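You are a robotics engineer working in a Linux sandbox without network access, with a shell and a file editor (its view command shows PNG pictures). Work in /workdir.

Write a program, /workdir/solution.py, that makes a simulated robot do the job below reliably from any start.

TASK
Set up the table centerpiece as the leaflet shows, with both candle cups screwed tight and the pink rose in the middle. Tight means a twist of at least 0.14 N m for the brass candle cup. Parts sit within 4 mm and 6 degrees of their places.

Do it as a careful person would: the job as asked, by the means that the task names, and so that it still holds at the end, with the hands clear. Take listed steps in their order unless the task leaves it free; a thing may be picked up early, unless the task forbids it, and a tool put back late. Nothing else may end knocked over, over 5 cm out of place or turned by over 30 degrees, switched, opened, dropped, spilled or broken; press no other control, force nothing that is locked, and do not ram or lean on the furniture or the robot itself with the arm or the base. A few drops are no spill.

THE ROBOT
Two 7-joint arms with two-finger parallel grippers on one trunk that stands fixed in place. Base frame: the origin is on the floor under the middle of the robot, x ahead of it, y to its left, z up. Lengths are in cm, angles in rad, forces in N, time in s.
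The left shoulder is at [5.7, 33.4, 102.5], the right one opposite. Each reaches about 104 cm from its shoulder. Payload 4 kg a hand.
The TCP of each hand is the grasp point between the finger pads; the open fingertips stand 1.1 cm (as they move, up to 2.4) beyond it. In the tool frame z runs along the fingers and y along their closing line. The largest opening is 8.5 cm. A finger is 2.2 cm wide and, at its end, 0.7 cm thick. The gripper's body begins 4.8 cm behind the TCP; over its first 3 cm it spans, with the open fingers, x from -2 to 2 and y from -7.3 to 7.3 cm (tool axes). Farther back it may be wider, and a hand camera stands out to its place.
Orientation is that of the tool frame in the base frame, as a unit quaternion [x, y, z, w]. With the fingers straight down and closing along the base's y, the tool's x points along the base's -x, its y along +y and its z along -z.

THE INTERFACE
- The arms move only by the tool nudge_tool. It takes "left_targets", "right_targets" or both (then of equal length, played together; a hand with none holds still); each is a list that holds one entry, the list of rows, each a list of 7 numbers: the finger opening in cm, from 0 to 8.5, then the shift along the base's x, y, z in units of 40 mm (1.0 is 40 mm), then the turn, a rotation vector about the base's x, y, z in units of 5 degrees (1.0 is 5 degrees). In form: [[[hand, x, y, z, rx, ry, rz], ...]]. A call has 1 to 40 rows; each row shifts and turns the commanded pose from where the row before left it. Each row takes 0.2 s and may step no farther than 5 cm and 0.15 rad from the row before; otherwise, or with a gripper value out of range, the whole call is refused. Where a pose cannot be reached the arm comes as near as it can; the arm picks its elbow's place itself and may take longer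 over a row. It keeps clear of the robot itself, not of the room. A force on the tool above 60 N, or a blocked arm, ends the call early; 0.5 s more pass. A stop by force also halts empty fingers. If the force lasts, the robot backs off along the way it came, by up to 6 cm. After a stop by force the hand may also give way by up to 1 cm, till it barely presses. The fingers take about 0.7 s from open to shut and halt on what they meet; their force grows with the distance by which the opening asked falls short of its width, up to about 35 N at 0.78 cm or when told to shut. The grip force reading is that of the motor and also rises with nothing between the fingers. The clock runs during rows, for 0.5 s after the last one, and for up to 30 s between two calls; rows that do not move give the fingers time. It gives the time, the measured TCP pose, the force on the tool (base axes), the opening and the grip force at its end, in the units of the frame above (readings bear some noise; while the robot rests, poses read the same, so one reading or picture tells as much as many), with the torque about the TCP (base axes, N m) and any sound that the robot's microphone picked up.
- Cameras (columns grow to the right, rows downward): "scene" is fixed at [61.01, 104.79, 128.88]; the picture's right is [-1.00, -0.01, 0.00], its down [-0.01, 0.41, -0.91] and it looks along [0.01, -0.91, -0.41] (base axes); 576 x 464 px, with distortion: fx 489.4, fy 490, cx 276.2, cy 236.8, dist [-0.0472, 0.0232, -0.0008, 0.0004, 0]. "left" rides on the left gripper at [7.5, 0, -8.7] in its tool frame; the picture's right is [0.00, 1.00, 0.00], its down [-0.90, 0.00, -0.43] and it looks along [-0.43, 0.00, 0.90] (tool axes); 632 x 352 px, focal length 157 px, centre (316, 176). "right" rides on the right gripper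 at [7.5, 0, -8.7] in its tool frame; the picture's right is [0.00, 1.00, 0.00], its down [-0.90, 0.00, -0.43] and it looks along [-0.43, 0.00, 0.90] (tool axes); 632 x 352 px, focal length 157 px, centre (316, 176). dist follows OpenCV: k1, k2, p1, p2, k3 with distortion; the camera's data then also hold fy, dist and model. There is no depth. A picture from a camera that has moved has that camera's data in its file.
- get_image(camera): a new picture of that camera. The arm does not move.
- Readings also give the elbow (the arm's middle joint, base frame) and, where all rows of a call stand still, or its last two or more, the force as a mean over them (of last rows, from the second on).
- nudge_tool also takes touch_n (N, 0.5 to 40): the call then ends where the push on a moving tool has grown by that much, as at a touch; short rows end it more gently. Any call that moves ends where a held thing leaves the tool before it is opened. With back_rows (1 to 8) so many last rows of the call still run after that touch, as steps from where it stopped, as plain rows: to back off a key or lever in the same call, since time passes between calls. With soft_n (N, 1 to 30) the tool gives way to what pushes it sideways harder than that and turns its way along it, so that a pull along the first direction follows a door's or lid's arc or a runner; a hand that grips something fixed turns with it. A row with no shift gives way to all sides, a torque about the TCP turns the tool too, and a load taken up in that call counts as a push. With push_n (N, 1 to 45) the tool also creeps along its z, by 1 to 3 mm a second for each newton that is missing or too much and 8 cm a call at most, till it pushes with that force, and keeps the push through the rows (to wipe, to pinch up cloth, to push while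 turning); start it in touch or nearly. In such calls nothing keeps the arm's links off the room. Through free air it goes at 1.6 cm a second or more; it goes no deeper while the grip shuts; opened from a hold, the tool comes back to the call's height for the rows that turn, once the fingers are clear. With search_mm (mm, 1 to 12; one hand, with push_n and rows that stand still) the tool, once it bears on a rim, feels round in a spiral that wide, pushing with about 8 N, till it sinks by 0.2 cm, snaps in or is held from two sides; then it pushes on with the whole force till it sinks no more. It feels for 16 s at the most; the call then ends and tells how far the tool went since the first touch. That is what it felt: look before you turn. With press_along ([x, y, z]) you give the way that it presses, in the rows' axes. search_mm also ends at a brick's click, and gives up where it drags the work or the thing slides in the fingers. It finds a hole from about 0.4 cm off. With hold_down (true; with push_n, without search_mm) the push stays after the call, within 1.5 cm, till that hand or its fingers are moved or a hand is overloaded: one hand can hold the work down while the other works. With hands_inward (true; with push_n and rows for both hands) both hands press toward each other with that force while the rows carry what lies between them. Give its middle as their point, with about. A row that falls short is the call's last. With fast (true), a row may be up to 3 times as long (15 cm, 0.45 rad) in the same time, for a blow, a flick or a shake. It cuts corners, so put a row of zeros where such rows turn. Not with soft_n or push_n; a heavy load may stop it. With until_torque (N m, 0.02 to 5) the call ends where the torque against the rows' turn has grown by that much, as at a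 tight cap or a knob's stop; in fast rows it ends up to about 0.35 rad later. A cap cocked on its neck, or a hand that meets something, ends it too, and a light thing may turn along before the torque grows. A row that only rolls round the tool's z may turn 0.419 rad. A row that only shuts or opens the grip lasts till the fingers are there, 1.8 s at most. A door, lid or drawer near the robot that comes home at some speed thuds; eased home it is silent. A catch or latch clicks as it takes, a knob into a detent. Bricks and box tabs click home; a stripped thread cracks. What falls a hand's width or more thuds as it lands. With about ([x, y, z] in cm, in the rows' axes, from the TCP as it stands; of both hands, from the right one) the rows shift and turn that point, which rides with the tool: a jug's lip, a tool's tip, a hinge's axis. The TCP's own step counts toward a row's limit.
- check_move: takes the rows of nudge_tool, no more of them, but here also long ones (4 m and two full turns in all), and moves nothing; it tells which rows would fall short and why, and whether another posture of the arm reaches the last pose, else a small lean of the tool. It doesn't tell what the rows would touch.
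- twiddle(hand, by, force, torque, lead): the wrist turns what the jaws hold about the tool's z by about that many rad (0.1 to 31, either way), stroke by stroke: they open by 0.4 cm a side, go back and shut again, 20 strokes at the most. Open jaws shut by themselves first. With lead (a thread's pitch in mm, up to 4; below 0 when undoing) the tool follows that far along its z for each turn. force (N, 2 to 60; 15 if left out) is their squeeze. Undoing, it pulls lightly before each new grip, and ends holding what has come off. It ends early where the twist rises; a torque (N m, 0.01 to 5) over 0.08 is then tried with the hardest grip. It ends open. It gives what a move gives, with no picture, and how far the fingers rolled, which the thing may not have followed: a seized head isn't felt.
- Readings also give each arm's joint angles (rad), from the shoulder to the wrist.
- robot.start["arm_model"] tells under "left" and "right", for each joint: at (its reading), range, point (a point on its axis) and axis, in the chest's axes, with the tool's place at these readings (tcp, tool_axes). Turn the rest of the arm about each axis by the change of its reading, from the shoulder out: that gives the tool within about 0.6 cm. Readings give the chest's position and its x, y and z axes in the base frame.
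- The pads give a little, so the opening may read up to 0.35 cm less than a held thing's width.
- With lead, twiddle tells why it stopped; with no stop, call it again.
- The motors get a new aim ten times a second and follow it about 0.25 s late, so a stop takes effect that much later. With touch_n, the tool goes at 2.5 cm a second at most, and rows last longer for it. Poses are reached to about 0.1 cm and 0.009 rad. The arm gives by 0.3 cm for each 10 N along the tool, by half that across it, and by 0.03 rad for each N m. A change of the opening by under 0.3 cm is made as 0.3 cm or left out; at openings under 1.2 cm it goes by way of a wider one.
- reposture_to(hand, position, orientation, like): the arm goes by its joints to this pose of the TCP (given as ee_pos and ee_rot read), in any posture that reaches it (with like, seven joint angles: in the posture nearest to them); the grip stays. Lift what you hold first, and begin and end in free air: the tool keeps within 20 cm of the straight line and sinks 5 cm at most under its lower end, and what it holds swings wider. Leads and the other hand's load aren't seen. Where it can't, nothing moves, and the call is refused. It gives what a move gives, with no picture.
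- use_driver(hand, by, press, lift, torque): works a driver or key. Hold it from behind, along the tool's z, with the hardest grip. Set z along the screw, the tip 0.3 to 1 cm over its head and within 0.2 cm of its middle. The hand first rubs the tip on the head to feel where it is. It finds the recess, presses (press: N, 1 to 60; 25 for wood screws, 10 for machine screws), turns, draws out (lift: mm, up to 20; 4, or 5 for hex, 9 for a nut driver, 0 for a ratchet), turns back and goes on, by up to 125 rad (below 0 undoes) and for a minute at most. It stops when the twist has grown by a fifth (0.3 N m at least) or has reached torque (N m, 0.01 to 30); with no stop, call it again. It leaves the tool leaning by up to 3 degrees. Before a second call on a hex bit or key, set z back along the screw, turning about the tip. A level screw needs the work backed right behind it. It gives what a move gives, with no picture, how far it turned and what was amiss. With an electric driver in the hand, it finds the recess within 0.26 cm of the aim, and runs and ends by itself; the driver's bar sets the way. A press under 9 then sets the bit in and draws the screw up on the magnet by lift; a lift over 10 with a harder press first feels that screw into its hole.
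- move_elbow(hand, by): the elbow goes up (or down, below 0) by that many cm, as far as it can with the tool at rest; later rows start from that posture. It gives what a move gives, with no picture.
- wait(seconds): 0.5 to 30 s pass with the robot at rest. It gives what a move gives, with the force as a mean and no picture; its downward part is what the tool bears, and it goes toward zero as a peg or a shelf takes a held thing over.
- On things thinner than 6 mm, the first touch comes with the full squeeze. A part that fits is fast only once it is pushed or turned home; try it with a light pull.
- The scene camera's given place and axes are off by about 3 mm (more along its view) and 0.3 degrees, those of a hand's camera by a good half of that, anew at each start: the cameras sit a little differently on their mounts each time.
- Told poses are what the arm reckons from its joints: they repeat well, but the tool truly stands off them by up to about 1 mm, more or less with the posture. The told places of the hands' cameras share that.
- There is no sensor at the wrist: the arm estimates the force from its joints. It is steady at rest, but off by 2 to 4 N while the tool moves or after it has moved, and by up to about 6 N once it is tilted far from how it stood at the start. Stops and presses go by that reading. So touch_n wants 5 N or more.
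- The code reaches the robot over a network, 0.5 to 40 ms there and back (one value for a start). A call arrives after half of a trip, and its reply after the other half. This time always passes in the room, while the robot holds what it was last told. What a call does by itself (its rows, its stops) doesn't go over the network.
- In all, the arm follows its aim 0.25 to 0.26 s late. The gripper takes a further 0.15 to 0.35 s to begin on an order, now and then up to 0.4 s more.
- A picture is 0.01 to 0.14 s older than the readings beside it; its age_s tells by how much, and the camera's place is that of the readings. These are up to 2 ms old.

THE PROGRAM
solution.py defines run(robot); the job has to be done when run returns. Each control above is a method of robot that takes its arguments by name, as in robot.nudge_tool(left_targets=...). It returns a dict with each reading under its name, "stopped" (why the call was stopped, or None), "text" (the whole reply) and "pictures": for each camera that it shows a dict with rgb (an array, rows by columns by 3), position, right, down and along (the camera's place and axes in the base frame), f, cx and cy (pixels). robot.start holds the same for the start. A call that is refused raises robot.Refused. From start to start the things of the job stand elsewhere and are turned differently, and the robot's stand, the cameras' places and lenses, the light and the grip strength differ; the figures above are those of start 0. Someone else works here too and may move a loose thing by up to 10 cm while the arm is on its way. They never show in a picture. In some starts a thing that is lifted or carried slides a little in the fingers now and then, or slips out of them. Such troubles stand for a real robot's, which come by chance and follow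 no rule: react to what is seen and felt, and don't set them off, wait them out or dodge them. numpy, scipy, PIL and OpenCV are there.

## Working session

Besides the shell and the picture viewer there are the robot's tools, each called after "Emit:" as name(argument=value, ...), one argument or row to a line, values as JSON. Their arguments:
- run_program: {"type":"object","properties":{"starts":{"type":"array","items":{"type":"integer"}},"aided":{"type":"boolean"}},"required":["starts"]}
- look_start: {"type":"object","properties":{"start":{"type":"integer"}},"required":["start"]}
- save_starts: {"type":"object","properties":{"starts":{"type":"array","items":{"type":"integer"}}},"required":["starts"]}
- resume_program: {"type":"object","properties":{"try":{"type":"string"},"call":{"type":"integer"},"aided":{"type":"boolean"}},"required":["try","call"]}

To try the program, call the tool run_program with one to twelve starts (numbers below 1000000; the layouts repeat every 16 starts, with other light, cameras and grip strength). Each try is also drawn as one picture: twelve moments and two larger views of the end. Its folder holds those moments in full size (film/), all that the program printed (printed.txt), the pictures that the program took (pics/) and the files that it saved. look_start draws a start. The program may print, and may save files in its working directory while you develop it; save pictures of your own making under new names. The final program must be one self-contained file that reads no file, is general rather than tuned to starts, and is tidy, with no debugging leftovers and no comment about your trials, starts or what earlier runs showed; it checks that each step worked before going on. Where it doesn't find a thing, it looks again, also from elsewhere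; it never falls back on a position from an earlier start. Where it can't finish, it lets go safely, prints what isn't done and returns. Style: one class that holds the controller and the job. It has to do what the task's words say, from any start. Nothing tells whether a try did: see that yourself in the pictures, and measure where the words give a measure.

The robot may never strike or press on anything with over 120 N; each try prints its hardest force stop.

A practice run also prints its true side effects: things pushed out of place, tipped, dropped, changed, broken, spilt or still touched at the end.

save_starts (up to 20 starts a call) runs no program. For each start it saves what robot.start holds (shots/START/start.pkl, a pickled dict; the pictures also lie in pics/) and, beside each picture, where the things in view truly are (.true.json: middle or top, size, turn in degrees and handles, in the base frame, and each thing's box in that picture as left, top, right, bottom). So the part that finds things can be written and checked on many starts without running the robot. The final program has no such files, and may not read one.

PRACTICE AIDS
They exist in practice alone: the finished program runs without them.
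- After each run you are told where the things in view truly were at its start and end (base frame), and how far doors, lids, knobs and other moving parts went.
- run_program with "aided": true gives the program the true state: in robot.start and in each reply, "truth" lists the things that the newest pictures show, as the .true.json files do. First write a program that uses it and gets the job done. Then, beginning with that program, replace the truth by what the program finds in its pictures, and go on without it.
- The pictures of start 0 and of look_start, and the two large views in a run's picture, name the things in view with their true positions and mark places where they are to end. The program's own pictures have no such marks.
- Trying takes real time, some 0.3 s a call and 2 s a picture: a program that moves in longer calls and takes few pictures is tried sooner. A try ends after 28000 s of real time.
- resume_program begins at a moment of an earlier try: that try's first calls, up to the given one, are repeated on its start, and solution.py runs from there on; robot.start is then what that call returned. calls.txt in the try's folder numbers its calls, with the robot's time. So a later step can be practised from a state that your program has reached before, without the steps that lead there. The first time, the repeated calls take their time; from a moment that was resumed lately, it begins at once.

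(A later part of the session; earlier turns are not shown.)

View /workdir/v/sc0.png

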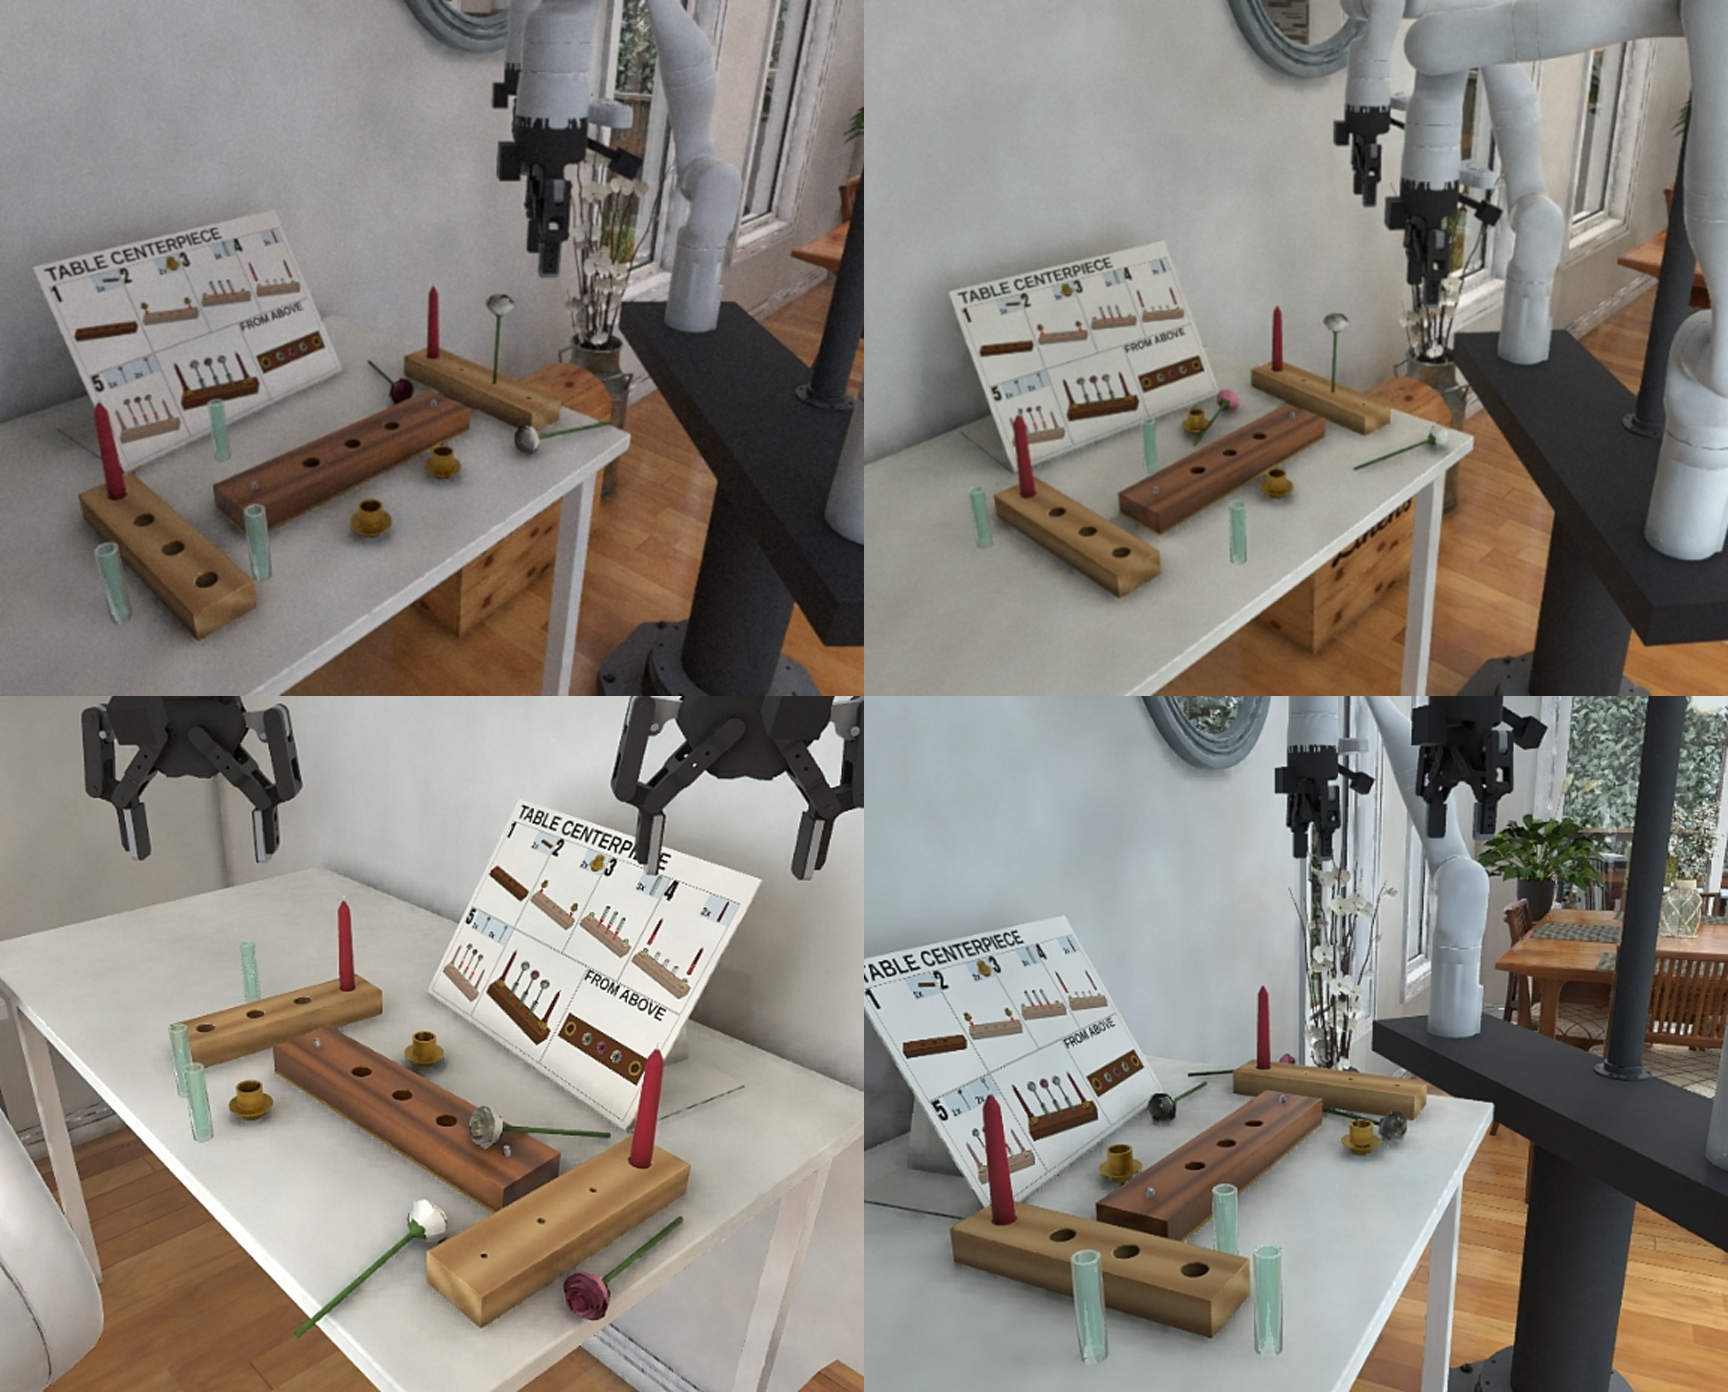

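View /workdir/v/sc1.png

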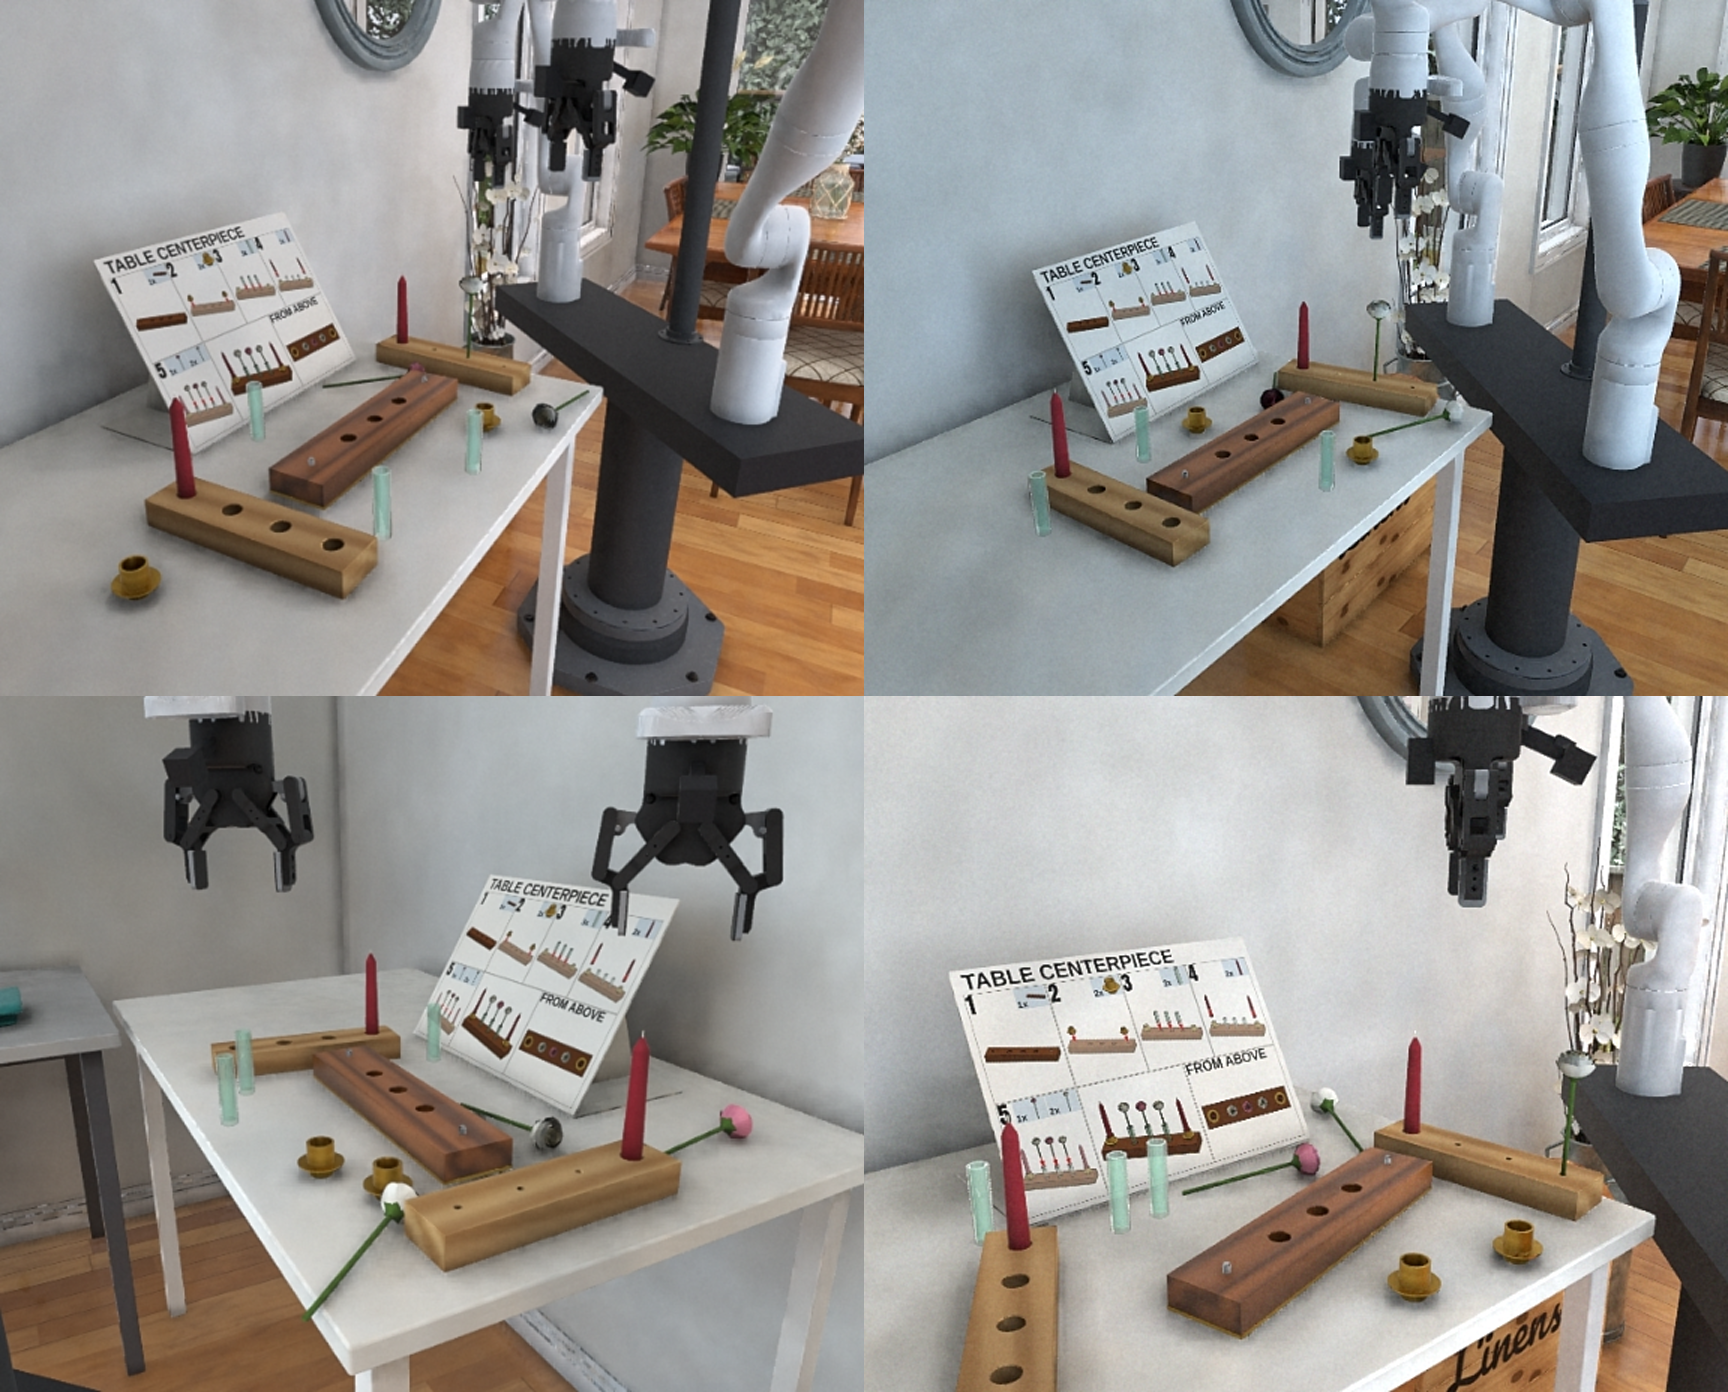

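View /workdir/v/sc2.png

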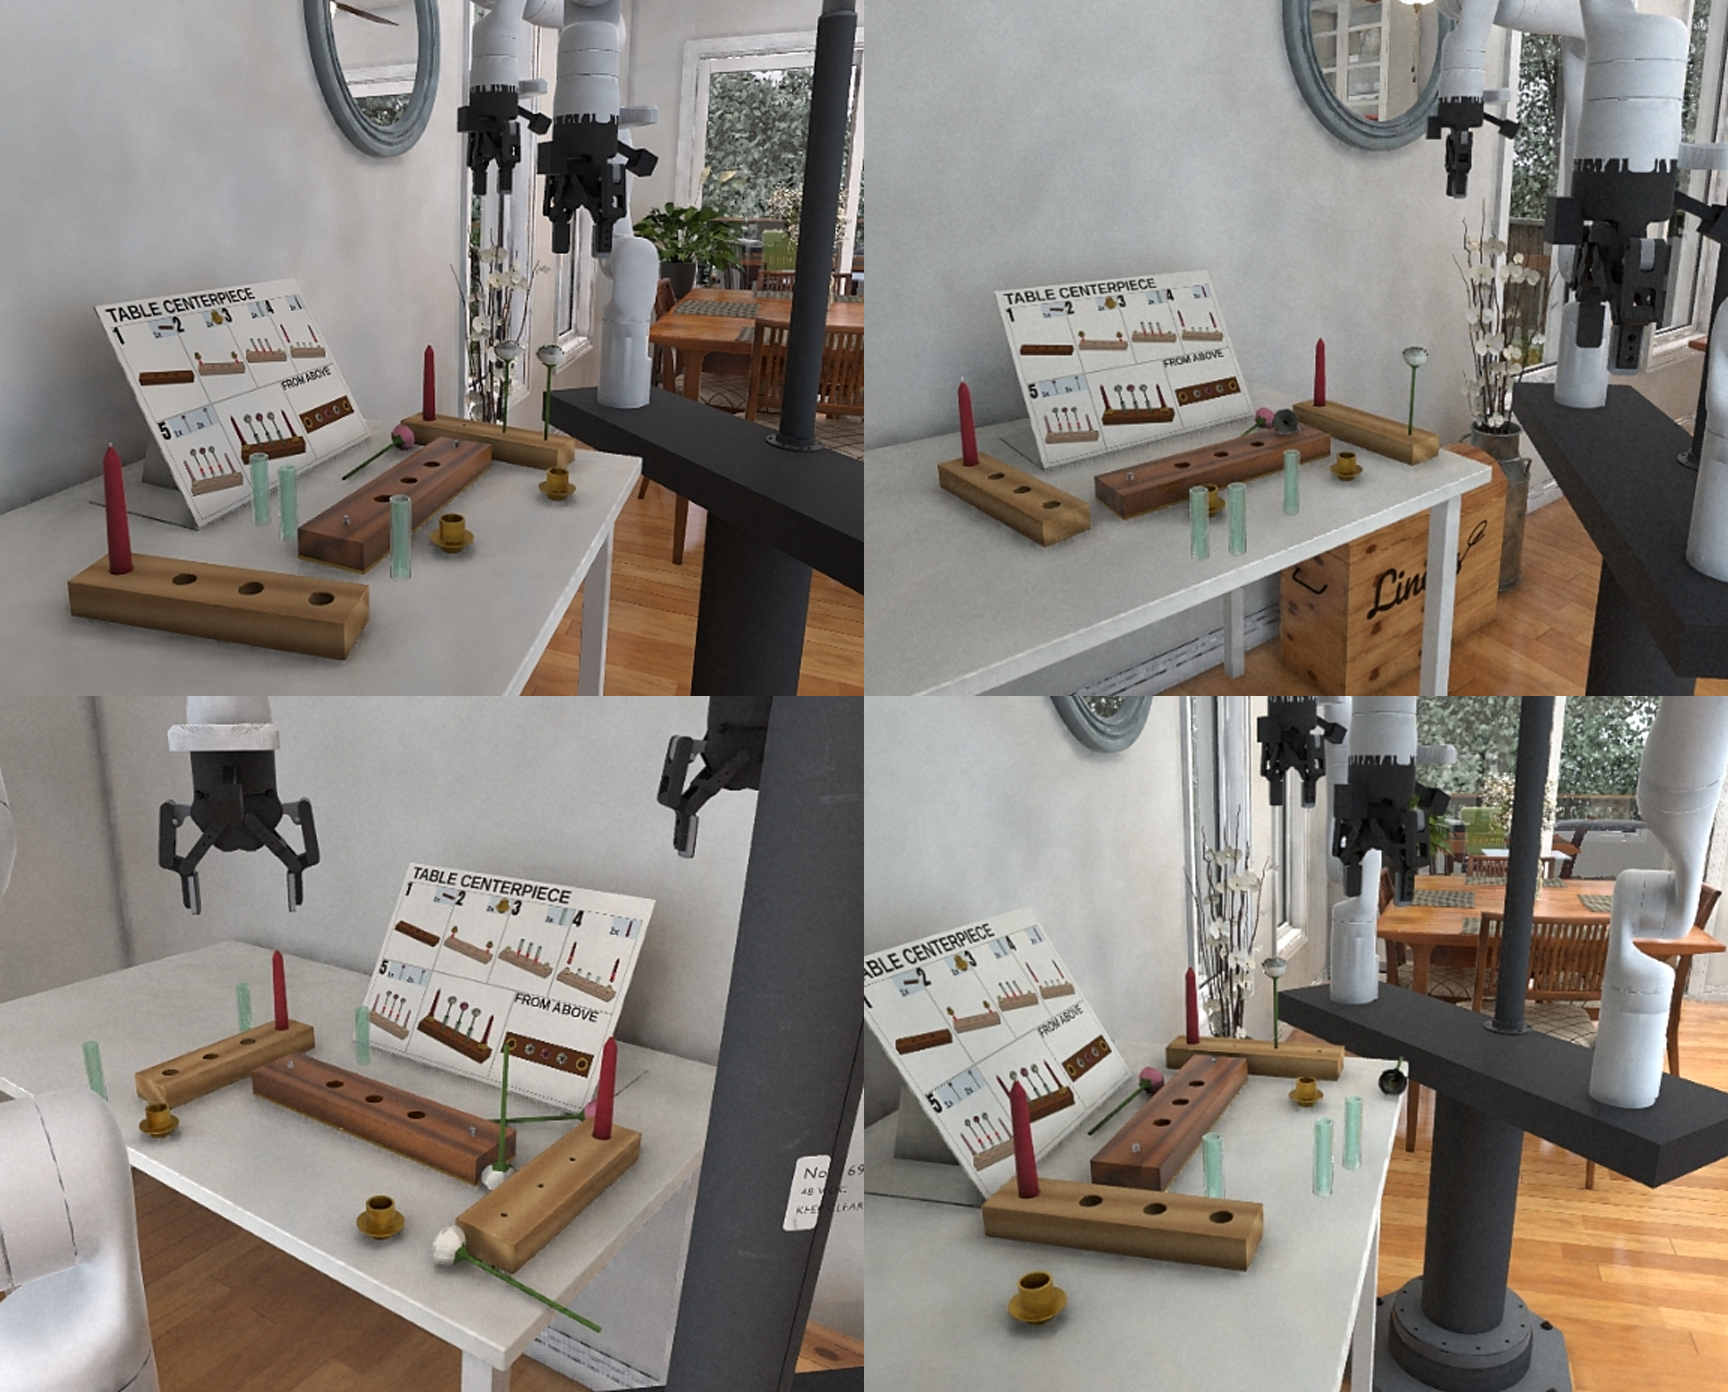

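View /workdir/v/sc3.png

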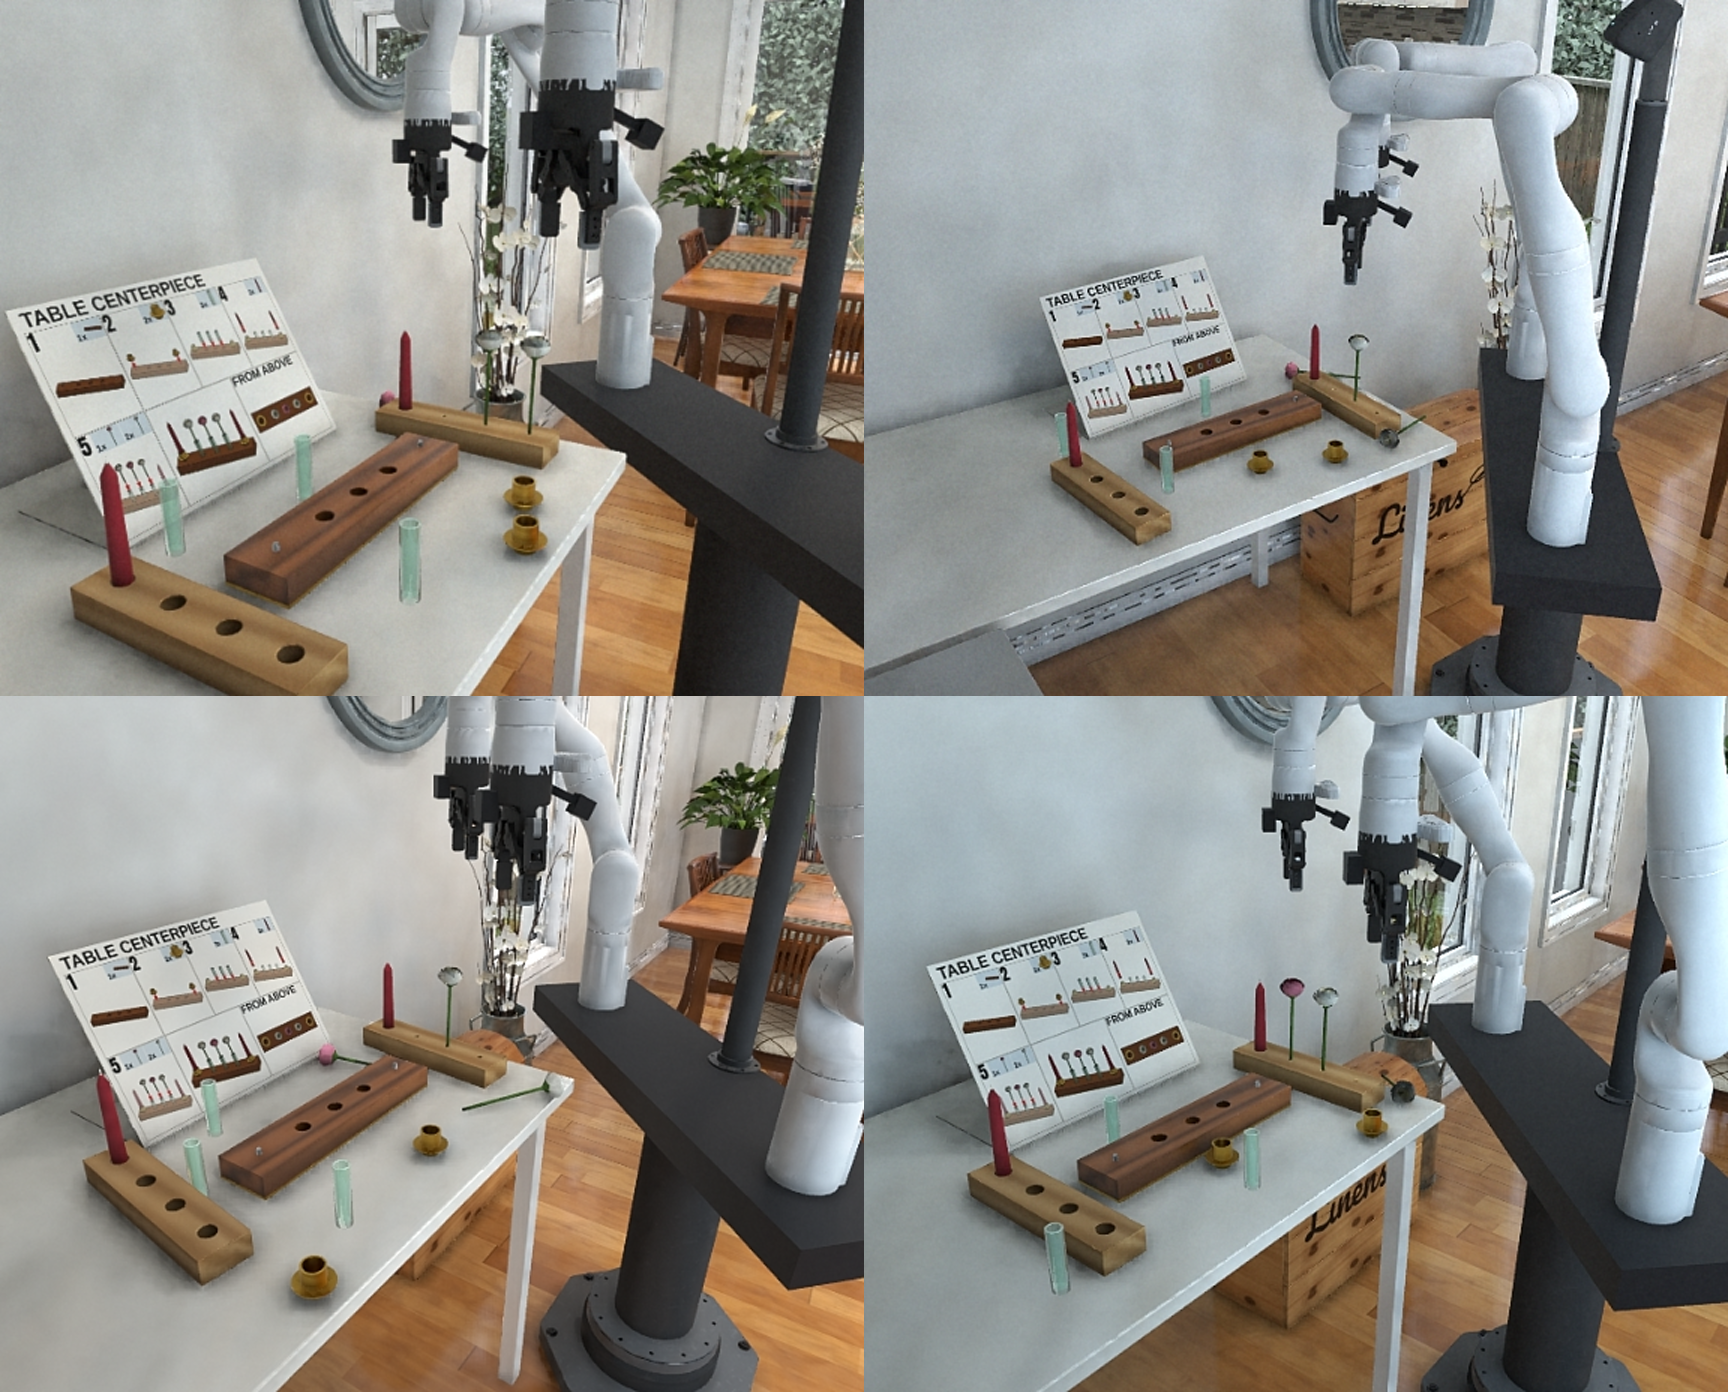

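```bash
cd /workdir; cat > tr.py <<'E'
import json,pickle,numpy as np
def truth(s):
    T=[]
    for c in ['scene','left','right']:
        for t in json.load(open(f'/workdir/shots/{s}/pics/000_{c}.true.json'))['things']:
            if not any(u['name']==t['name'] and u['centre']==t['centre'] for u in T): T.append(t)
    return T
if __name__=='__main__':
  for s in range(16):
    d=pickle.load(open(f'shots/{s}/start.pkl','rb'))
    print('==',s,d['left_ee_pos'],d['right_ee_pos'],d['chest position'],'cam',d['pictures']['scene']['position'],d['pictures']['scene']['f'],d['pictures']['left']['f'],d['pictures']['right']['f'])
    for t in sorted(truth(s),key=lambda t:t['name']):
        ex={k:v for k,v in t.items() if k not in('name','centre','size','yaw','tilt','foot_top_z','box')}
        print('  ',t['name'][:14].ljust(14),t['centre'],t['yaw'],t['tilt'],t['size'] if t['name'] in ('centerpiece base','rose holder') or 'hold' in t['name'] or 'leaf' in t['name'] else '',ex or '')
E
python3 tr.py
```

```text
== 0 [47.25, 26.98, 106.33] [44.27, -12.47, 109.74] [0.01, 0.01, 102.48] cam [ 61.01 104.79 128.88] 489.4 157.2 157.2
   brass candle c [66.5, 33.9, 75.8] 83.0 0  
   brass candle c [57.6, 21.6, 75.8] -134.0 0  
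   centerpiece ba [69.8, 19.5, 76.2] -136.0 0 [38.0, 8.5, 4.5] 
   glass tube vas [78.2, 41.9, 78.4] -158.0 0  
   glass tube vas [88.4, 17.8, 78.4] -162.0 0  
   glass tube vas [91.6, 48.4, 78.4] 101.0 0  
   pink silk rose [66.5, -6.1, 75.2] -159.0 84  
   red taper cand [97.6, 31.8, 82.7] -135.0 0  
   red taper cand [58.4, -9.1, 82.7] -137.0 0  
   rose holder    [51.2, -1.5, 75.8] -137.0 0 [7.0, 28.0, 3.6] 
   white silk ros [39.0, 12.1, 75.2] 118.0 84  
   white silk ros [48.7, 1.1, 83.4] -57.0 1  
== 1 [41.51, 19.88, 107.7] [42.97, -16.32, 112.03] [-0.02, -0.0, 102.49] cam [ 71.02 131.61 146.52] 600.9 157.2 157.2
   brass candle c [72.5, -5.7, 75.8] 46.0 0  
   brass candle c [60.6, 15.6, 75.8] -152.0 0  
   centerpiece ba [67.3, 8.5, 76.2] -135.0 0 [38.0, 8.5, 4.5] 
   glass tube vas [67.2, 31.7, 78.4] -79.0 0  
   glass tube vas [101.8, 25.2, 78.4] 49.0 0  
   glass tube vas [79.7, 6.9, 78.4] 57.0 0  
   pink silk rose [69.6, -6.2, 75.8] -21.0 88  
   red taper cand [96.7, 18.2, 82.7] -137.0 0  
   red taper cand [57.1, -22.6, 82.7] -140.0 0  
   rose holder    [50.4, -14.5, 75.8] -140.0 0 [7.0, 28.0, 3.6] 
   white silk ros [39.7, 6.3, 75.2] -66.0 84  
   white silk ros [48.1, -11.8, 83.4] -60.0 1  
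== 2 [43.3, 32.82, 111.56] [37.53, -2.48, 113.32] [0.01, 0.01, 102.48] cam [-16.94  11.11 129.06] 584.3 157.2 157.2
   brass candle c [79.0, 20.0, 75.8] 74.0 0  
   brass candle c [65.2, 38.6, 75.8] -157.0 0  
   centerpiece ba [65.4, 21.2, 76.2] -132.0 0 [38.0, 8.5, 4.5] 
   glass tube vas [94.8, 46.4, 78.4] -92.0 0  
   glass tube vas [60.1, 42.7, 78.4] -85.0 0  
   glass tube vas [68.8, 47.4, 78.4] -121.0 0  
   pink silk rose [44.0, -2.0, 75.2] -129.0 84  
   red taper cand [92.6, 32.0, 82.7] -139.0 0  
   red taper cand [55.2, -3.5, 82.7] -135.0 0  
   rose holder    [47.7, 3.9, 75.8] -135.0 0 [7.0, 28.0, 3.6] 
   white silk ros [40.2, 21.2, 75.0] 55.0 83  
   white silk ros [60.5, 5.5, 77.1] 79.0 71  
== 3 [41.5, 19.89, 113.19] [42.5, -17.61, 109.26] [-0.0, -0.01, 102.47] cam [ 91.14  96.01 114.39] 535.2 157.2 157.2
   brass candle c [77.8, 9.5, 75.8] 116.0 0  
   brass candle c [48.3, 12.4, 75.8] -155.0 0  
   centerpiece ba [65.7, 12.0, 76.2] -137.0 0 [38.0, 8.5, 4.5] 
   glass tube vas [72.6, 45.0, 78.4] 6.0 0  
   glass tube vas [85.7, 41.0, 78.4] -75.0 0  
   glass tube vas [72.6, 33.8, 78.4] -113.0 0  
   pink silk rose [53.0, -20.9, 75.2] -117.0 84  
   red taper cand [91.2, 22.3, 82.7] -135.0 0  
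   red taper cand [51.6, -14.1, 82.7] -135.0 0  
   rose holder    [44.2, -6.7, 75.8] -135.0 0 [7.0, 28.0, 3.6] 
   white silk ros [45.3, 4.2, 75.2] 13.0 84  
   white silk ros [64.5, -12.7, 75.2] 119.0 84  
== 4 [40.68, 36.07, 113.75] [37.64, -0.16, 107.33] [-0.0, -0.02, 102.48] cam [ 86.86 123.12 125.69] 503.4 157.2 157.2
   brass candle c [96.3, 53.0, 75.8] 80.0 0  
   brass candle c [47.6, 26.9, 75.8] -161.0 0  
   centerpiece ba [64.3, 26.2, 76.2] -135.0 0 [38.0, 8.5, 4.5] 
   glass tube vas [80.8, 21.1, 78.4] -82.0 0  
   glass tube vas [53.7, 38.5, 78.4] -115.0 0  
   glass tube vas [69.2, 49.9, 78.4] -129.0 0  
   pink silk rose [59.9, 6.9, 75.2] -99.0 84  
   red taper cand [90.8, 40.2, 82.7] -134.0 0  
   red taper cand [52.0, -3.7, 82.7] -140.0 0  
   rose holder    [45.2, 4.3, 75.8] -140.0 0 [7.0, 28.0, 3.6] 
   white silk ros [32.7, 24.6, 75.2] 127.0 84  
   white silk ros [42.8, 7.0, 83.4] -60.0 1  
== 5 [43.52, 32.54, 115.08] [37.55, -1.74, 103.66] [0.0, 0.0, 102.5] cam [ 76.89 148.08 139.38] 600.9 157.2 157.2
   brass candle c [69.7, 13.5, 75.8] -66.0 0  
   brass candle c [45.3, 28.3, 75.8] -114.0 0  
   centerpiece ba [62.0, 24.6, 76.2] -135.0 0 [38.0, 8.5, 4.5] 
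   centerpiece le [76.5, -5.1, 87.3] -132.0 0 [42.0, 19.3, 26.5] 
   glass tube vas [92.2, 41.7, 78.4] -106.0 0  
   glass tube vas [52.4, 35.6, 78.4] 150.0 0  
   glass tube vas [78.6, 23.0, 78.4] 62.0 0  
   pink silk rose [54.8, 0.1, 75.2] 168.0 84  
   red taper cand [90.0, 32.3, 82.7] -136.0 0  
   red taper cand [49.0, -2.5, 82.7] -125.0 0  
   rose holder    [40.4, 3.6, 75.8] -125.0 0 [7.0, 28.0, 3.6] 
   white silk ros [34.2, 19.0, 75.2] -77.0 84  
   white silk ros [37.4, 5.6, 83.4] -45.0 1  
== 6 [50.54, 20.09, 104.83] [50.23, -20.76, 102.12] [-0.0, 0.01, 102.49] cam [-16.89 -17.6  111.32] 508.9 157.2 157.2
   brass candle c [50.9, 12.9, 75.8] 121.0 0  
   brass candle c [48.0, 4.5, 75.8] 14.0 0  
   centerpiece ba [68.4, 9.8, 76.2] -136.0 0 [38.0, 8.5, 4.5] 
   glass tube vas [91.4, 11.4, 78.4] 20.0 0  
   glass tube vas [70.4, 32.3, 78.4] -152.0 0  
   glass tube vas [60.2, 29.2, 78.4] -133.0 0  
   pink silk rose [67.6, -25.4, 75.2] 45.0 84  
   red taper cand [91.4, 21.4, 82.7] -142.0 0  
   red taper cand [56.7, -18.8, 82.7] -134.0 0  
   rose holder    [49.1, -11.5, 75.8] -134.0 0 [7.0, 28.0, 3.6] 
   white silk ros [36.1, 3.0, 75.1] 78.0 83  
   white silk ros [68.2, -3.7, 75.2] -39.0 84  
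== 7 [43.8, 32.15, 111.92] [36.38, -9.54, 115.54] [0.0, 0.01, 102.47] cam [ 52.27 109.15 118.57] 595.2 157.2 157.2
   brass candle c [46.8, 33.7, 75.8] -51.0 0  
   brass candle c [36.0, 25.8, 75.8] 49.0 0  
   centerpiece ba [56.5, 23.8, 76.2] -119.0 0 [38.0, 8.5, 4.5] 
   glass tube vas [74.5, 19.1, 78.4] 128.0 0  
   glass tube vas [77.9, 23.2, 78.4] 95.0 0  
   glass tube vas [91.6, 27.4, 78.4] 14.0 0  
   pink silk rose [65.3, 9.6, 75.2] -63.0 84  
   red taper cand [84.9, 34.1, 82.7] -162.0 0  
   red taper cand [45.5, -0.8, 82.7] -127.0 0  
   rose holder    [37.1, 5.6, 75.8] -127.0 0 [7.0, 28.0, 3.6] 
   white silk ros [28.7, 11.9, 83.4] -127.0 1  
   white silk ros [54.9, -9.3, 75.2] 23.0 84  
== 8 [44.41, 11.9, 107.94] [42.13, -18.39, 115.47] [0.0, -0.0, 102.48] cam [ 92.45  90.39 112.35] 500.3 157.2 157.2
   brass candle c [43.1, 6.8, 75.8] 39.0 0  
   brass candle c [62.4, 16.5, 75.8] -134.0 0  
   centerpiece ba [63.0, 3.1, 76.2] -136.0 0 [38.0, 8.5, 4.5] 
   glass tube vas [82.2, 2.5, 78.4] -30.0 0  
   glass tube vas [79.6, 7.9, 78.4] -167.0 0  
   glass tube vas [70.1, 21.1, 78.4] 161.0 0  
   pink silk rose [62.3, -14.4, 75.2] -51.0 84  
   red taper cand [97.8, 17.6, 82.7] -123.0 0  
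   red taper cand [50.7, -23.0, 82.7] -142.0 0  
   rose holder    [44.2, -14.8, 75.8] -142.0 0 [7.0, 28.0, 3.6] 
   white silk ros [37.6, -6.5, 83.4] -142.0 1  
   white silk ros [41.9, -12.0, 83.4] -62.0 1  
== 9 [31.24, 57.04, 106.17] [35.22, -13.21, 116.43] [0.01, -0.0, 102.47] cam [ 51.92 120.06 120.56] 507.0 157.2 157.2
   brass candle c [71.0, 25.1, 75.8] 69.0 0  
   brass candle c [52.3, 10.7, 75.8] 49.0 0  
   centerpiece ba [71.4, 12.0, 76.2] -135.0 0 [38.0, 8.5, 4.5] 
   glass tube vas [65.3, 35.3, 78.4] 118.0 0  
   glass tube vas [59.7, 23.5, 78.4] 79.0 0  
   glass tube vas [69.7, 37.0, 78.4] -55.0 0  
   pink silk rose [70.2, -3.1, 75.2] -21.0 84  
   red taper cand [107.5, 20.2, 82.7] -125.0 0  
   red taper cand [57.7, -14.1, 82.7] -132.0 0  
   rose holder    [49.9, -7.1, 75.8] -132.0 0 [7.0, 28.0, 3.6] 
   white silk ros [42.0, 0.0, 83.4] -132.0 1  
   white silk ros [63.1, -5.7, 77.1] 22.0 71  
== 10 [48.25, 24.93, 107.46] [41.29, -20.24, 113.15] [0.01, 0.0, 102.5] cam [-32.5   16.88 125.95] 559.3 157.2 157.2
   brass candle c [64.4, 39.5, 75.8] 135.0 0  
   brass candle c [40.1, 12.9, 75.8] -159.0 0  
   centerpiece ba [64.3, 12.0, 76.2] -135.0 0 [38.0, 8.5, 4.5] 
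   glass tube vas [74.3, 49.4, 78.4] 178.0 0  
   glass tube vas [83.7, 12.4, 78.4] -154.0 0  
   glass tube vas [96.9, 31.0, 78.4] 165.0 0  
   pink silk rose [60.9, -8.5, 75.2] -5.0 84  
   red taper cand [90.5, 24.7, 82.7] -135.0 0  
   red taper cand [51.6, -14.1, 82.7] -135.0 0  
   rose holder    [44.2, -6.7, 75.8] -135.0 0 [7.0, 28.0, 3.6] 
   white silk ros [29.5, 1.0, 74.8] 137.0 81  
   white silk ros [47.6, -1.2, 82.8] 103.0 180  
== 11 [48.0, 25.54, 106.25] [35.94, -10.94, 115.53] [-0.02, -0.0, 102.49] cam [107.87  99.31 118.91] 540.1 157.2 157.2
   brass candle c [94.2, 37.9, 75.8] -66.0 0  
   brass candle c [46.9, 10.0, 75.8] 62.0 0  
   centerpiece ba [65.6, 7.4, 76.2] -135.0 0 [38.0, 8.5, 4.5] 
   glass tube vas [72.4, 29.8, 78.4] -71.0 0  
   glass tube vas [60.2, 32.9, 78.4] -22.0 0  
   glass tube vas [53.4, 29.3, 78.4] 117.0 0  
   pink silk rose [70.2, -1.3, 75.2] -54.0 84  
   red taper cand [90.2, 21.9, 82.7] -135.0 0  
   red taper cand [52.7, -14.6, 82.7] -135.0 0  
   rose holder    [45.2, -7.2, 75.8] -135.0 0 [7.0, 28.0, 3.6] 
   white silk ros [28.7, 8.5, 75.2] 133.0 84  
   white silk ros [42.8, -4.8, 83.4] -54.0 1  
== 12 [43.47, 15.01, 109.82] [46.07, -28.87, 106.73] [-0.01, 0.0, 102.51] cam [ 79.36  85.2  119.67] 491.4 157.2 157.2
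   brass candle c [47.4, 17.2, 75.8] -98.0 0  
   brass candle c [43.6, 7.7, 75.8] 33.0 0  
   centerpiece ba [64.3, 4.9, 76.2] -135.0 0 [38.0, 8.5, 4.5] 
   glass tube vas [86.1, 7.6, 78.4] -30.0 0  
   glass tube vas [62.6, 22.8, 78.4] -35.0 0  
   glass tube vas [70.2, -1.2, 78.4] -152.0 0  
   pink silk rose [45.8, -26.5, 74.6] 78.0 79  
   red taper cand [90.5, 17.7, 82.7] -135.0 0  
   red taper cand [51.6, -21.2, 82.7] -135.0 0  
   rose holder    [44.2, -13.8, 75.8] -135.0 0 [7.0, 28.0, 3.6] 
   white silk ros [36.6, -6.3, 83.4] -135.0 1  
   white silk ros [41.6, -11.3, 83.4] -55.0 1  
== 13 [43.28, 15.65, 112.52] [43.28, -15.6, 114.44] [0.0, -0.01, 102.48] cam [ 29.9  166.97 161.8 ] 600.9 157.2 157.2
   brass candle c [58.9, 22.0, 75.8] 3.0 0  
   brass candle c [45.4, 15.7, 75.8] -70.0 0  
   centerpiece ba [66.2, 10.1, 76.2] -132.0 0 [38.0, 8.5, 4.5] 
   glass tube vas [97.4, 23.2, 78.4] 130.0 0  
   glass tube vas [73.9, 32.2, 78.4] -10.0 0  
   glass tube vas [74.5, 1.7, 78.4] -136.0 0  
   pink silk rose [52.6, -21.7, 74.9] 102.0 82  
   red taper cand [91.5, 31.6, 82.7] -127.0 0  
   red taper cand [53.6, -13.6, 82.7] -134.0 0  
   rose holder    [46.1, -6.3, 75.8] -134.0 0 [7.0, 28.0, 3.6] 
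   white silk ros [32.4, 1.8, 75.1] 149.0 83  
   white silk ros [43.5, -3.8, 83.4] -55.0 1  
== 14 [43.77, 14.17, 110.62] [41.71, -19.36, 110.4] [-0.0, 0.01, 102.46] cam [ 72.75  97.96 129.11] 452.9 157.2 157.2
   brass candle c [72.9, 41.8, 75.8] -137.0 0  
   brass candle c [55.0, 17.7, 75.8] 25.0 0  
   centerpiece ba [67.9, 8.5, 76.2] -135.0 0 [38.0, 8.5, 4.5] 
   glass tube vas [68.7, 31.3, 78.4] 37.0 0  
   glass tube vas [86.6, 23.4, 78.4] 87.0 0  
   glass tube vas [85.9, 7.4, 78.4] -155.0 0  
   pink silk rose [60.8, -9.9, 75.2] 64.0 84  
   red taper cand [97.2, 17.6, 82.7] -143.0 0  
   red taper cand [55.3, -20.1, 82.7] -140.0 0  
   rose holder    [48.5, -12.1, 75.8] -140.0 0 [7.0, 28.0, 3.6] 
   white silk ros [39.0, 6.1, 75.2] -80.0 84  
   white silk ros [46.2, -9.4, 83.4] -60.0 1  
== 15 [42.13, 18.45, 107.83] [48.88, -23.8, 107.06] [0.01, -0.01, 102.49] cam [ 68.01 130.55 142.39] 600.9 157.2 157.2
   brass candle c [63.7, 16.1, 75.8] 129.0 0  
   brass candle c [40.0, 9.0, 75.8] -85.0 0  
   centerpiece ba [67.9, 8.5, 76.2] -135.0 0 [38.0, 8.5, 4.5] 
   glass tube vas [84.1, 43.0, 78.4] 122.0 0  
   glass tube vas [79.8, 10.3, 78.4] -11.0 0  
   glass tube vas [59.8, 22.5, 78.4] -153.0 0  
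   pink silk rose [50.1, -12.8, 83.4] -95.0 1  
   red taper cand [94.0, 21.2, 82.7] -135.0 0  
   red taper cand [55.2, -17.7, 82.7] -135.0 0  
   rose holder    [47.7, -10.3, 75.8] -135.0 0 [7.0, 28.0, 3.6] 
   white silk ros [32.6, -8.4, 74.0] -177.0 75  
   white silk ros [45.1, -7.8, 83.4] -55.0 1  
```

```bash
cd /workdir; python3 -c "
import cv2,numpy as np
i=cv2.imread('shots/7/pics/000_scene.png')[150:360,45:310]
cv2.imwrite('v/leaf.png',cv2.resize(i,None,fx=5,fy=5,interpolation=cv2.INTER_CUBIC))
"
```

```text
(no output)
```

View /workdir/v/leaf.png

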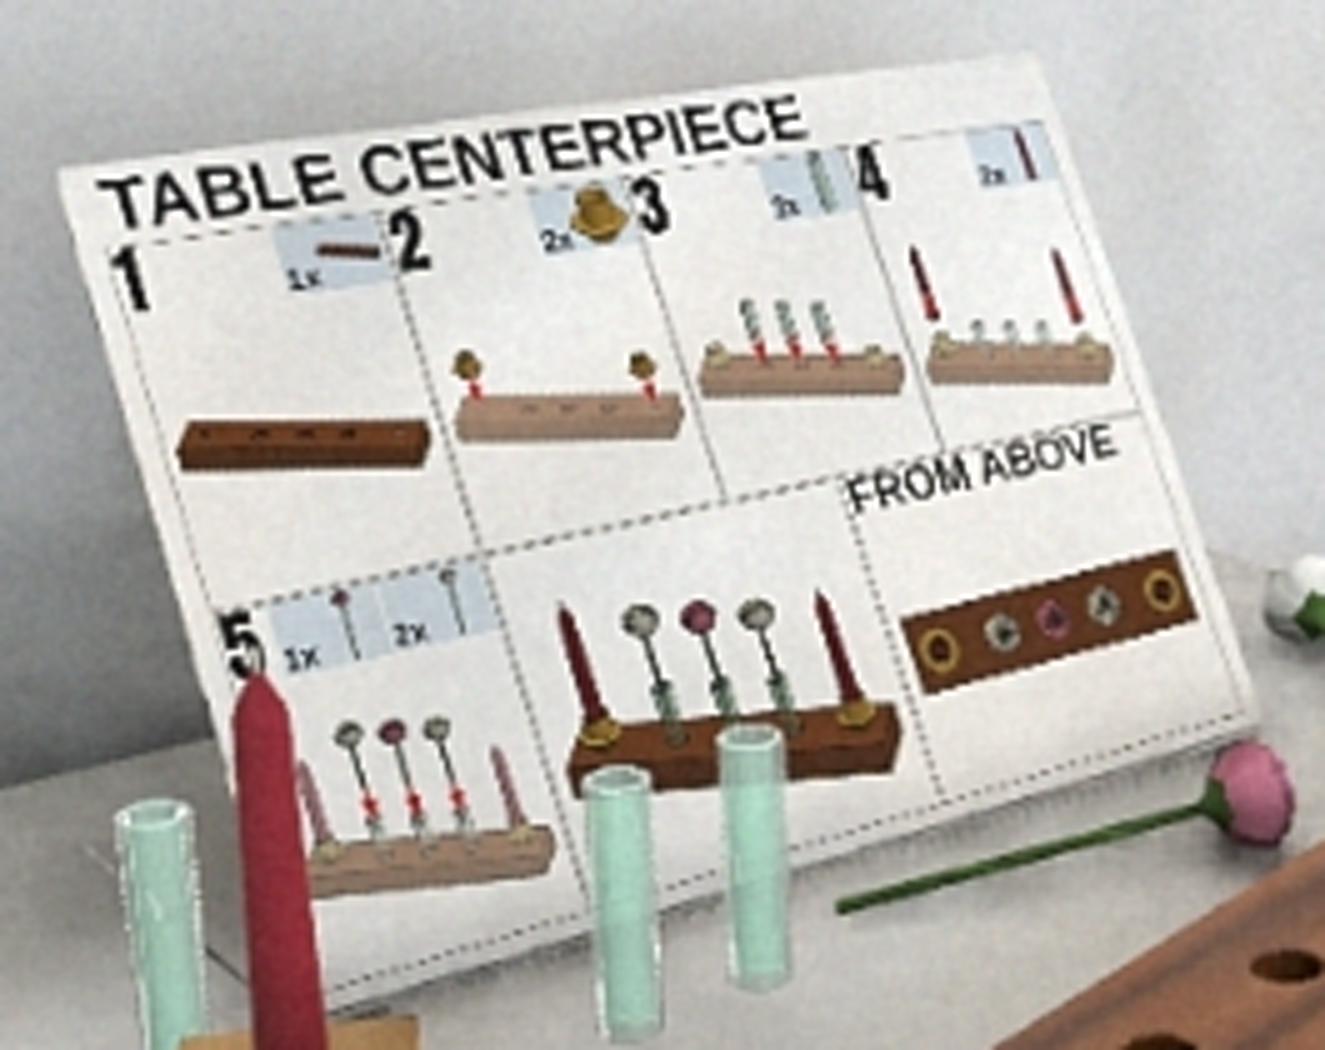

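Emit:
look_start(
  start=10,
)

```text
time: 0.0
left_ee_pos: [48.25, 24.93, 107.46]
left_ee_rot: [0.0, 1.0, 0.0, 0.001]
left_ft_force: [0.0, 0.0, 0.0]
left_ft_torque: [0.0, 0.0, 0.0]
left_width: 8.53
left_grasp_force: 0.1
left_joint angles: [-0.466, 0.459, -1.037, 1.401, 0.393, 1.497, 2.59]
left_elbow: [21.8, 41.91, 140.4]
right_ee_pos: [41.29, -20.24, 113.15]
right_ee_rot: [0.0, 1.0, 0.0, 0.0]
right_ft_force: [0.0, 0.0, 0.0]
right_ft_torque: [0.0, 0.0, 0.0]
right_width: 8.53
right_grasp_force: 0.1
right_joint angles: [-0.234, 0.206, -0.735, 1.407, 0.138, 1.58, 2.653]
right_elbow: [13.79, -35.61, 143.69]
chest position: [0.01, 0.0, 102.5]
chest axes: [[1.0, 0.0, 0.0], [0.0, 1.0, 0.0], [0.0, 0.0, 1.0]]
pictures: runs/002_start10/pics/000_scene.png, runs/002_start10/pics/000_right.png, runs/002_start10/pics/000_left.png
```

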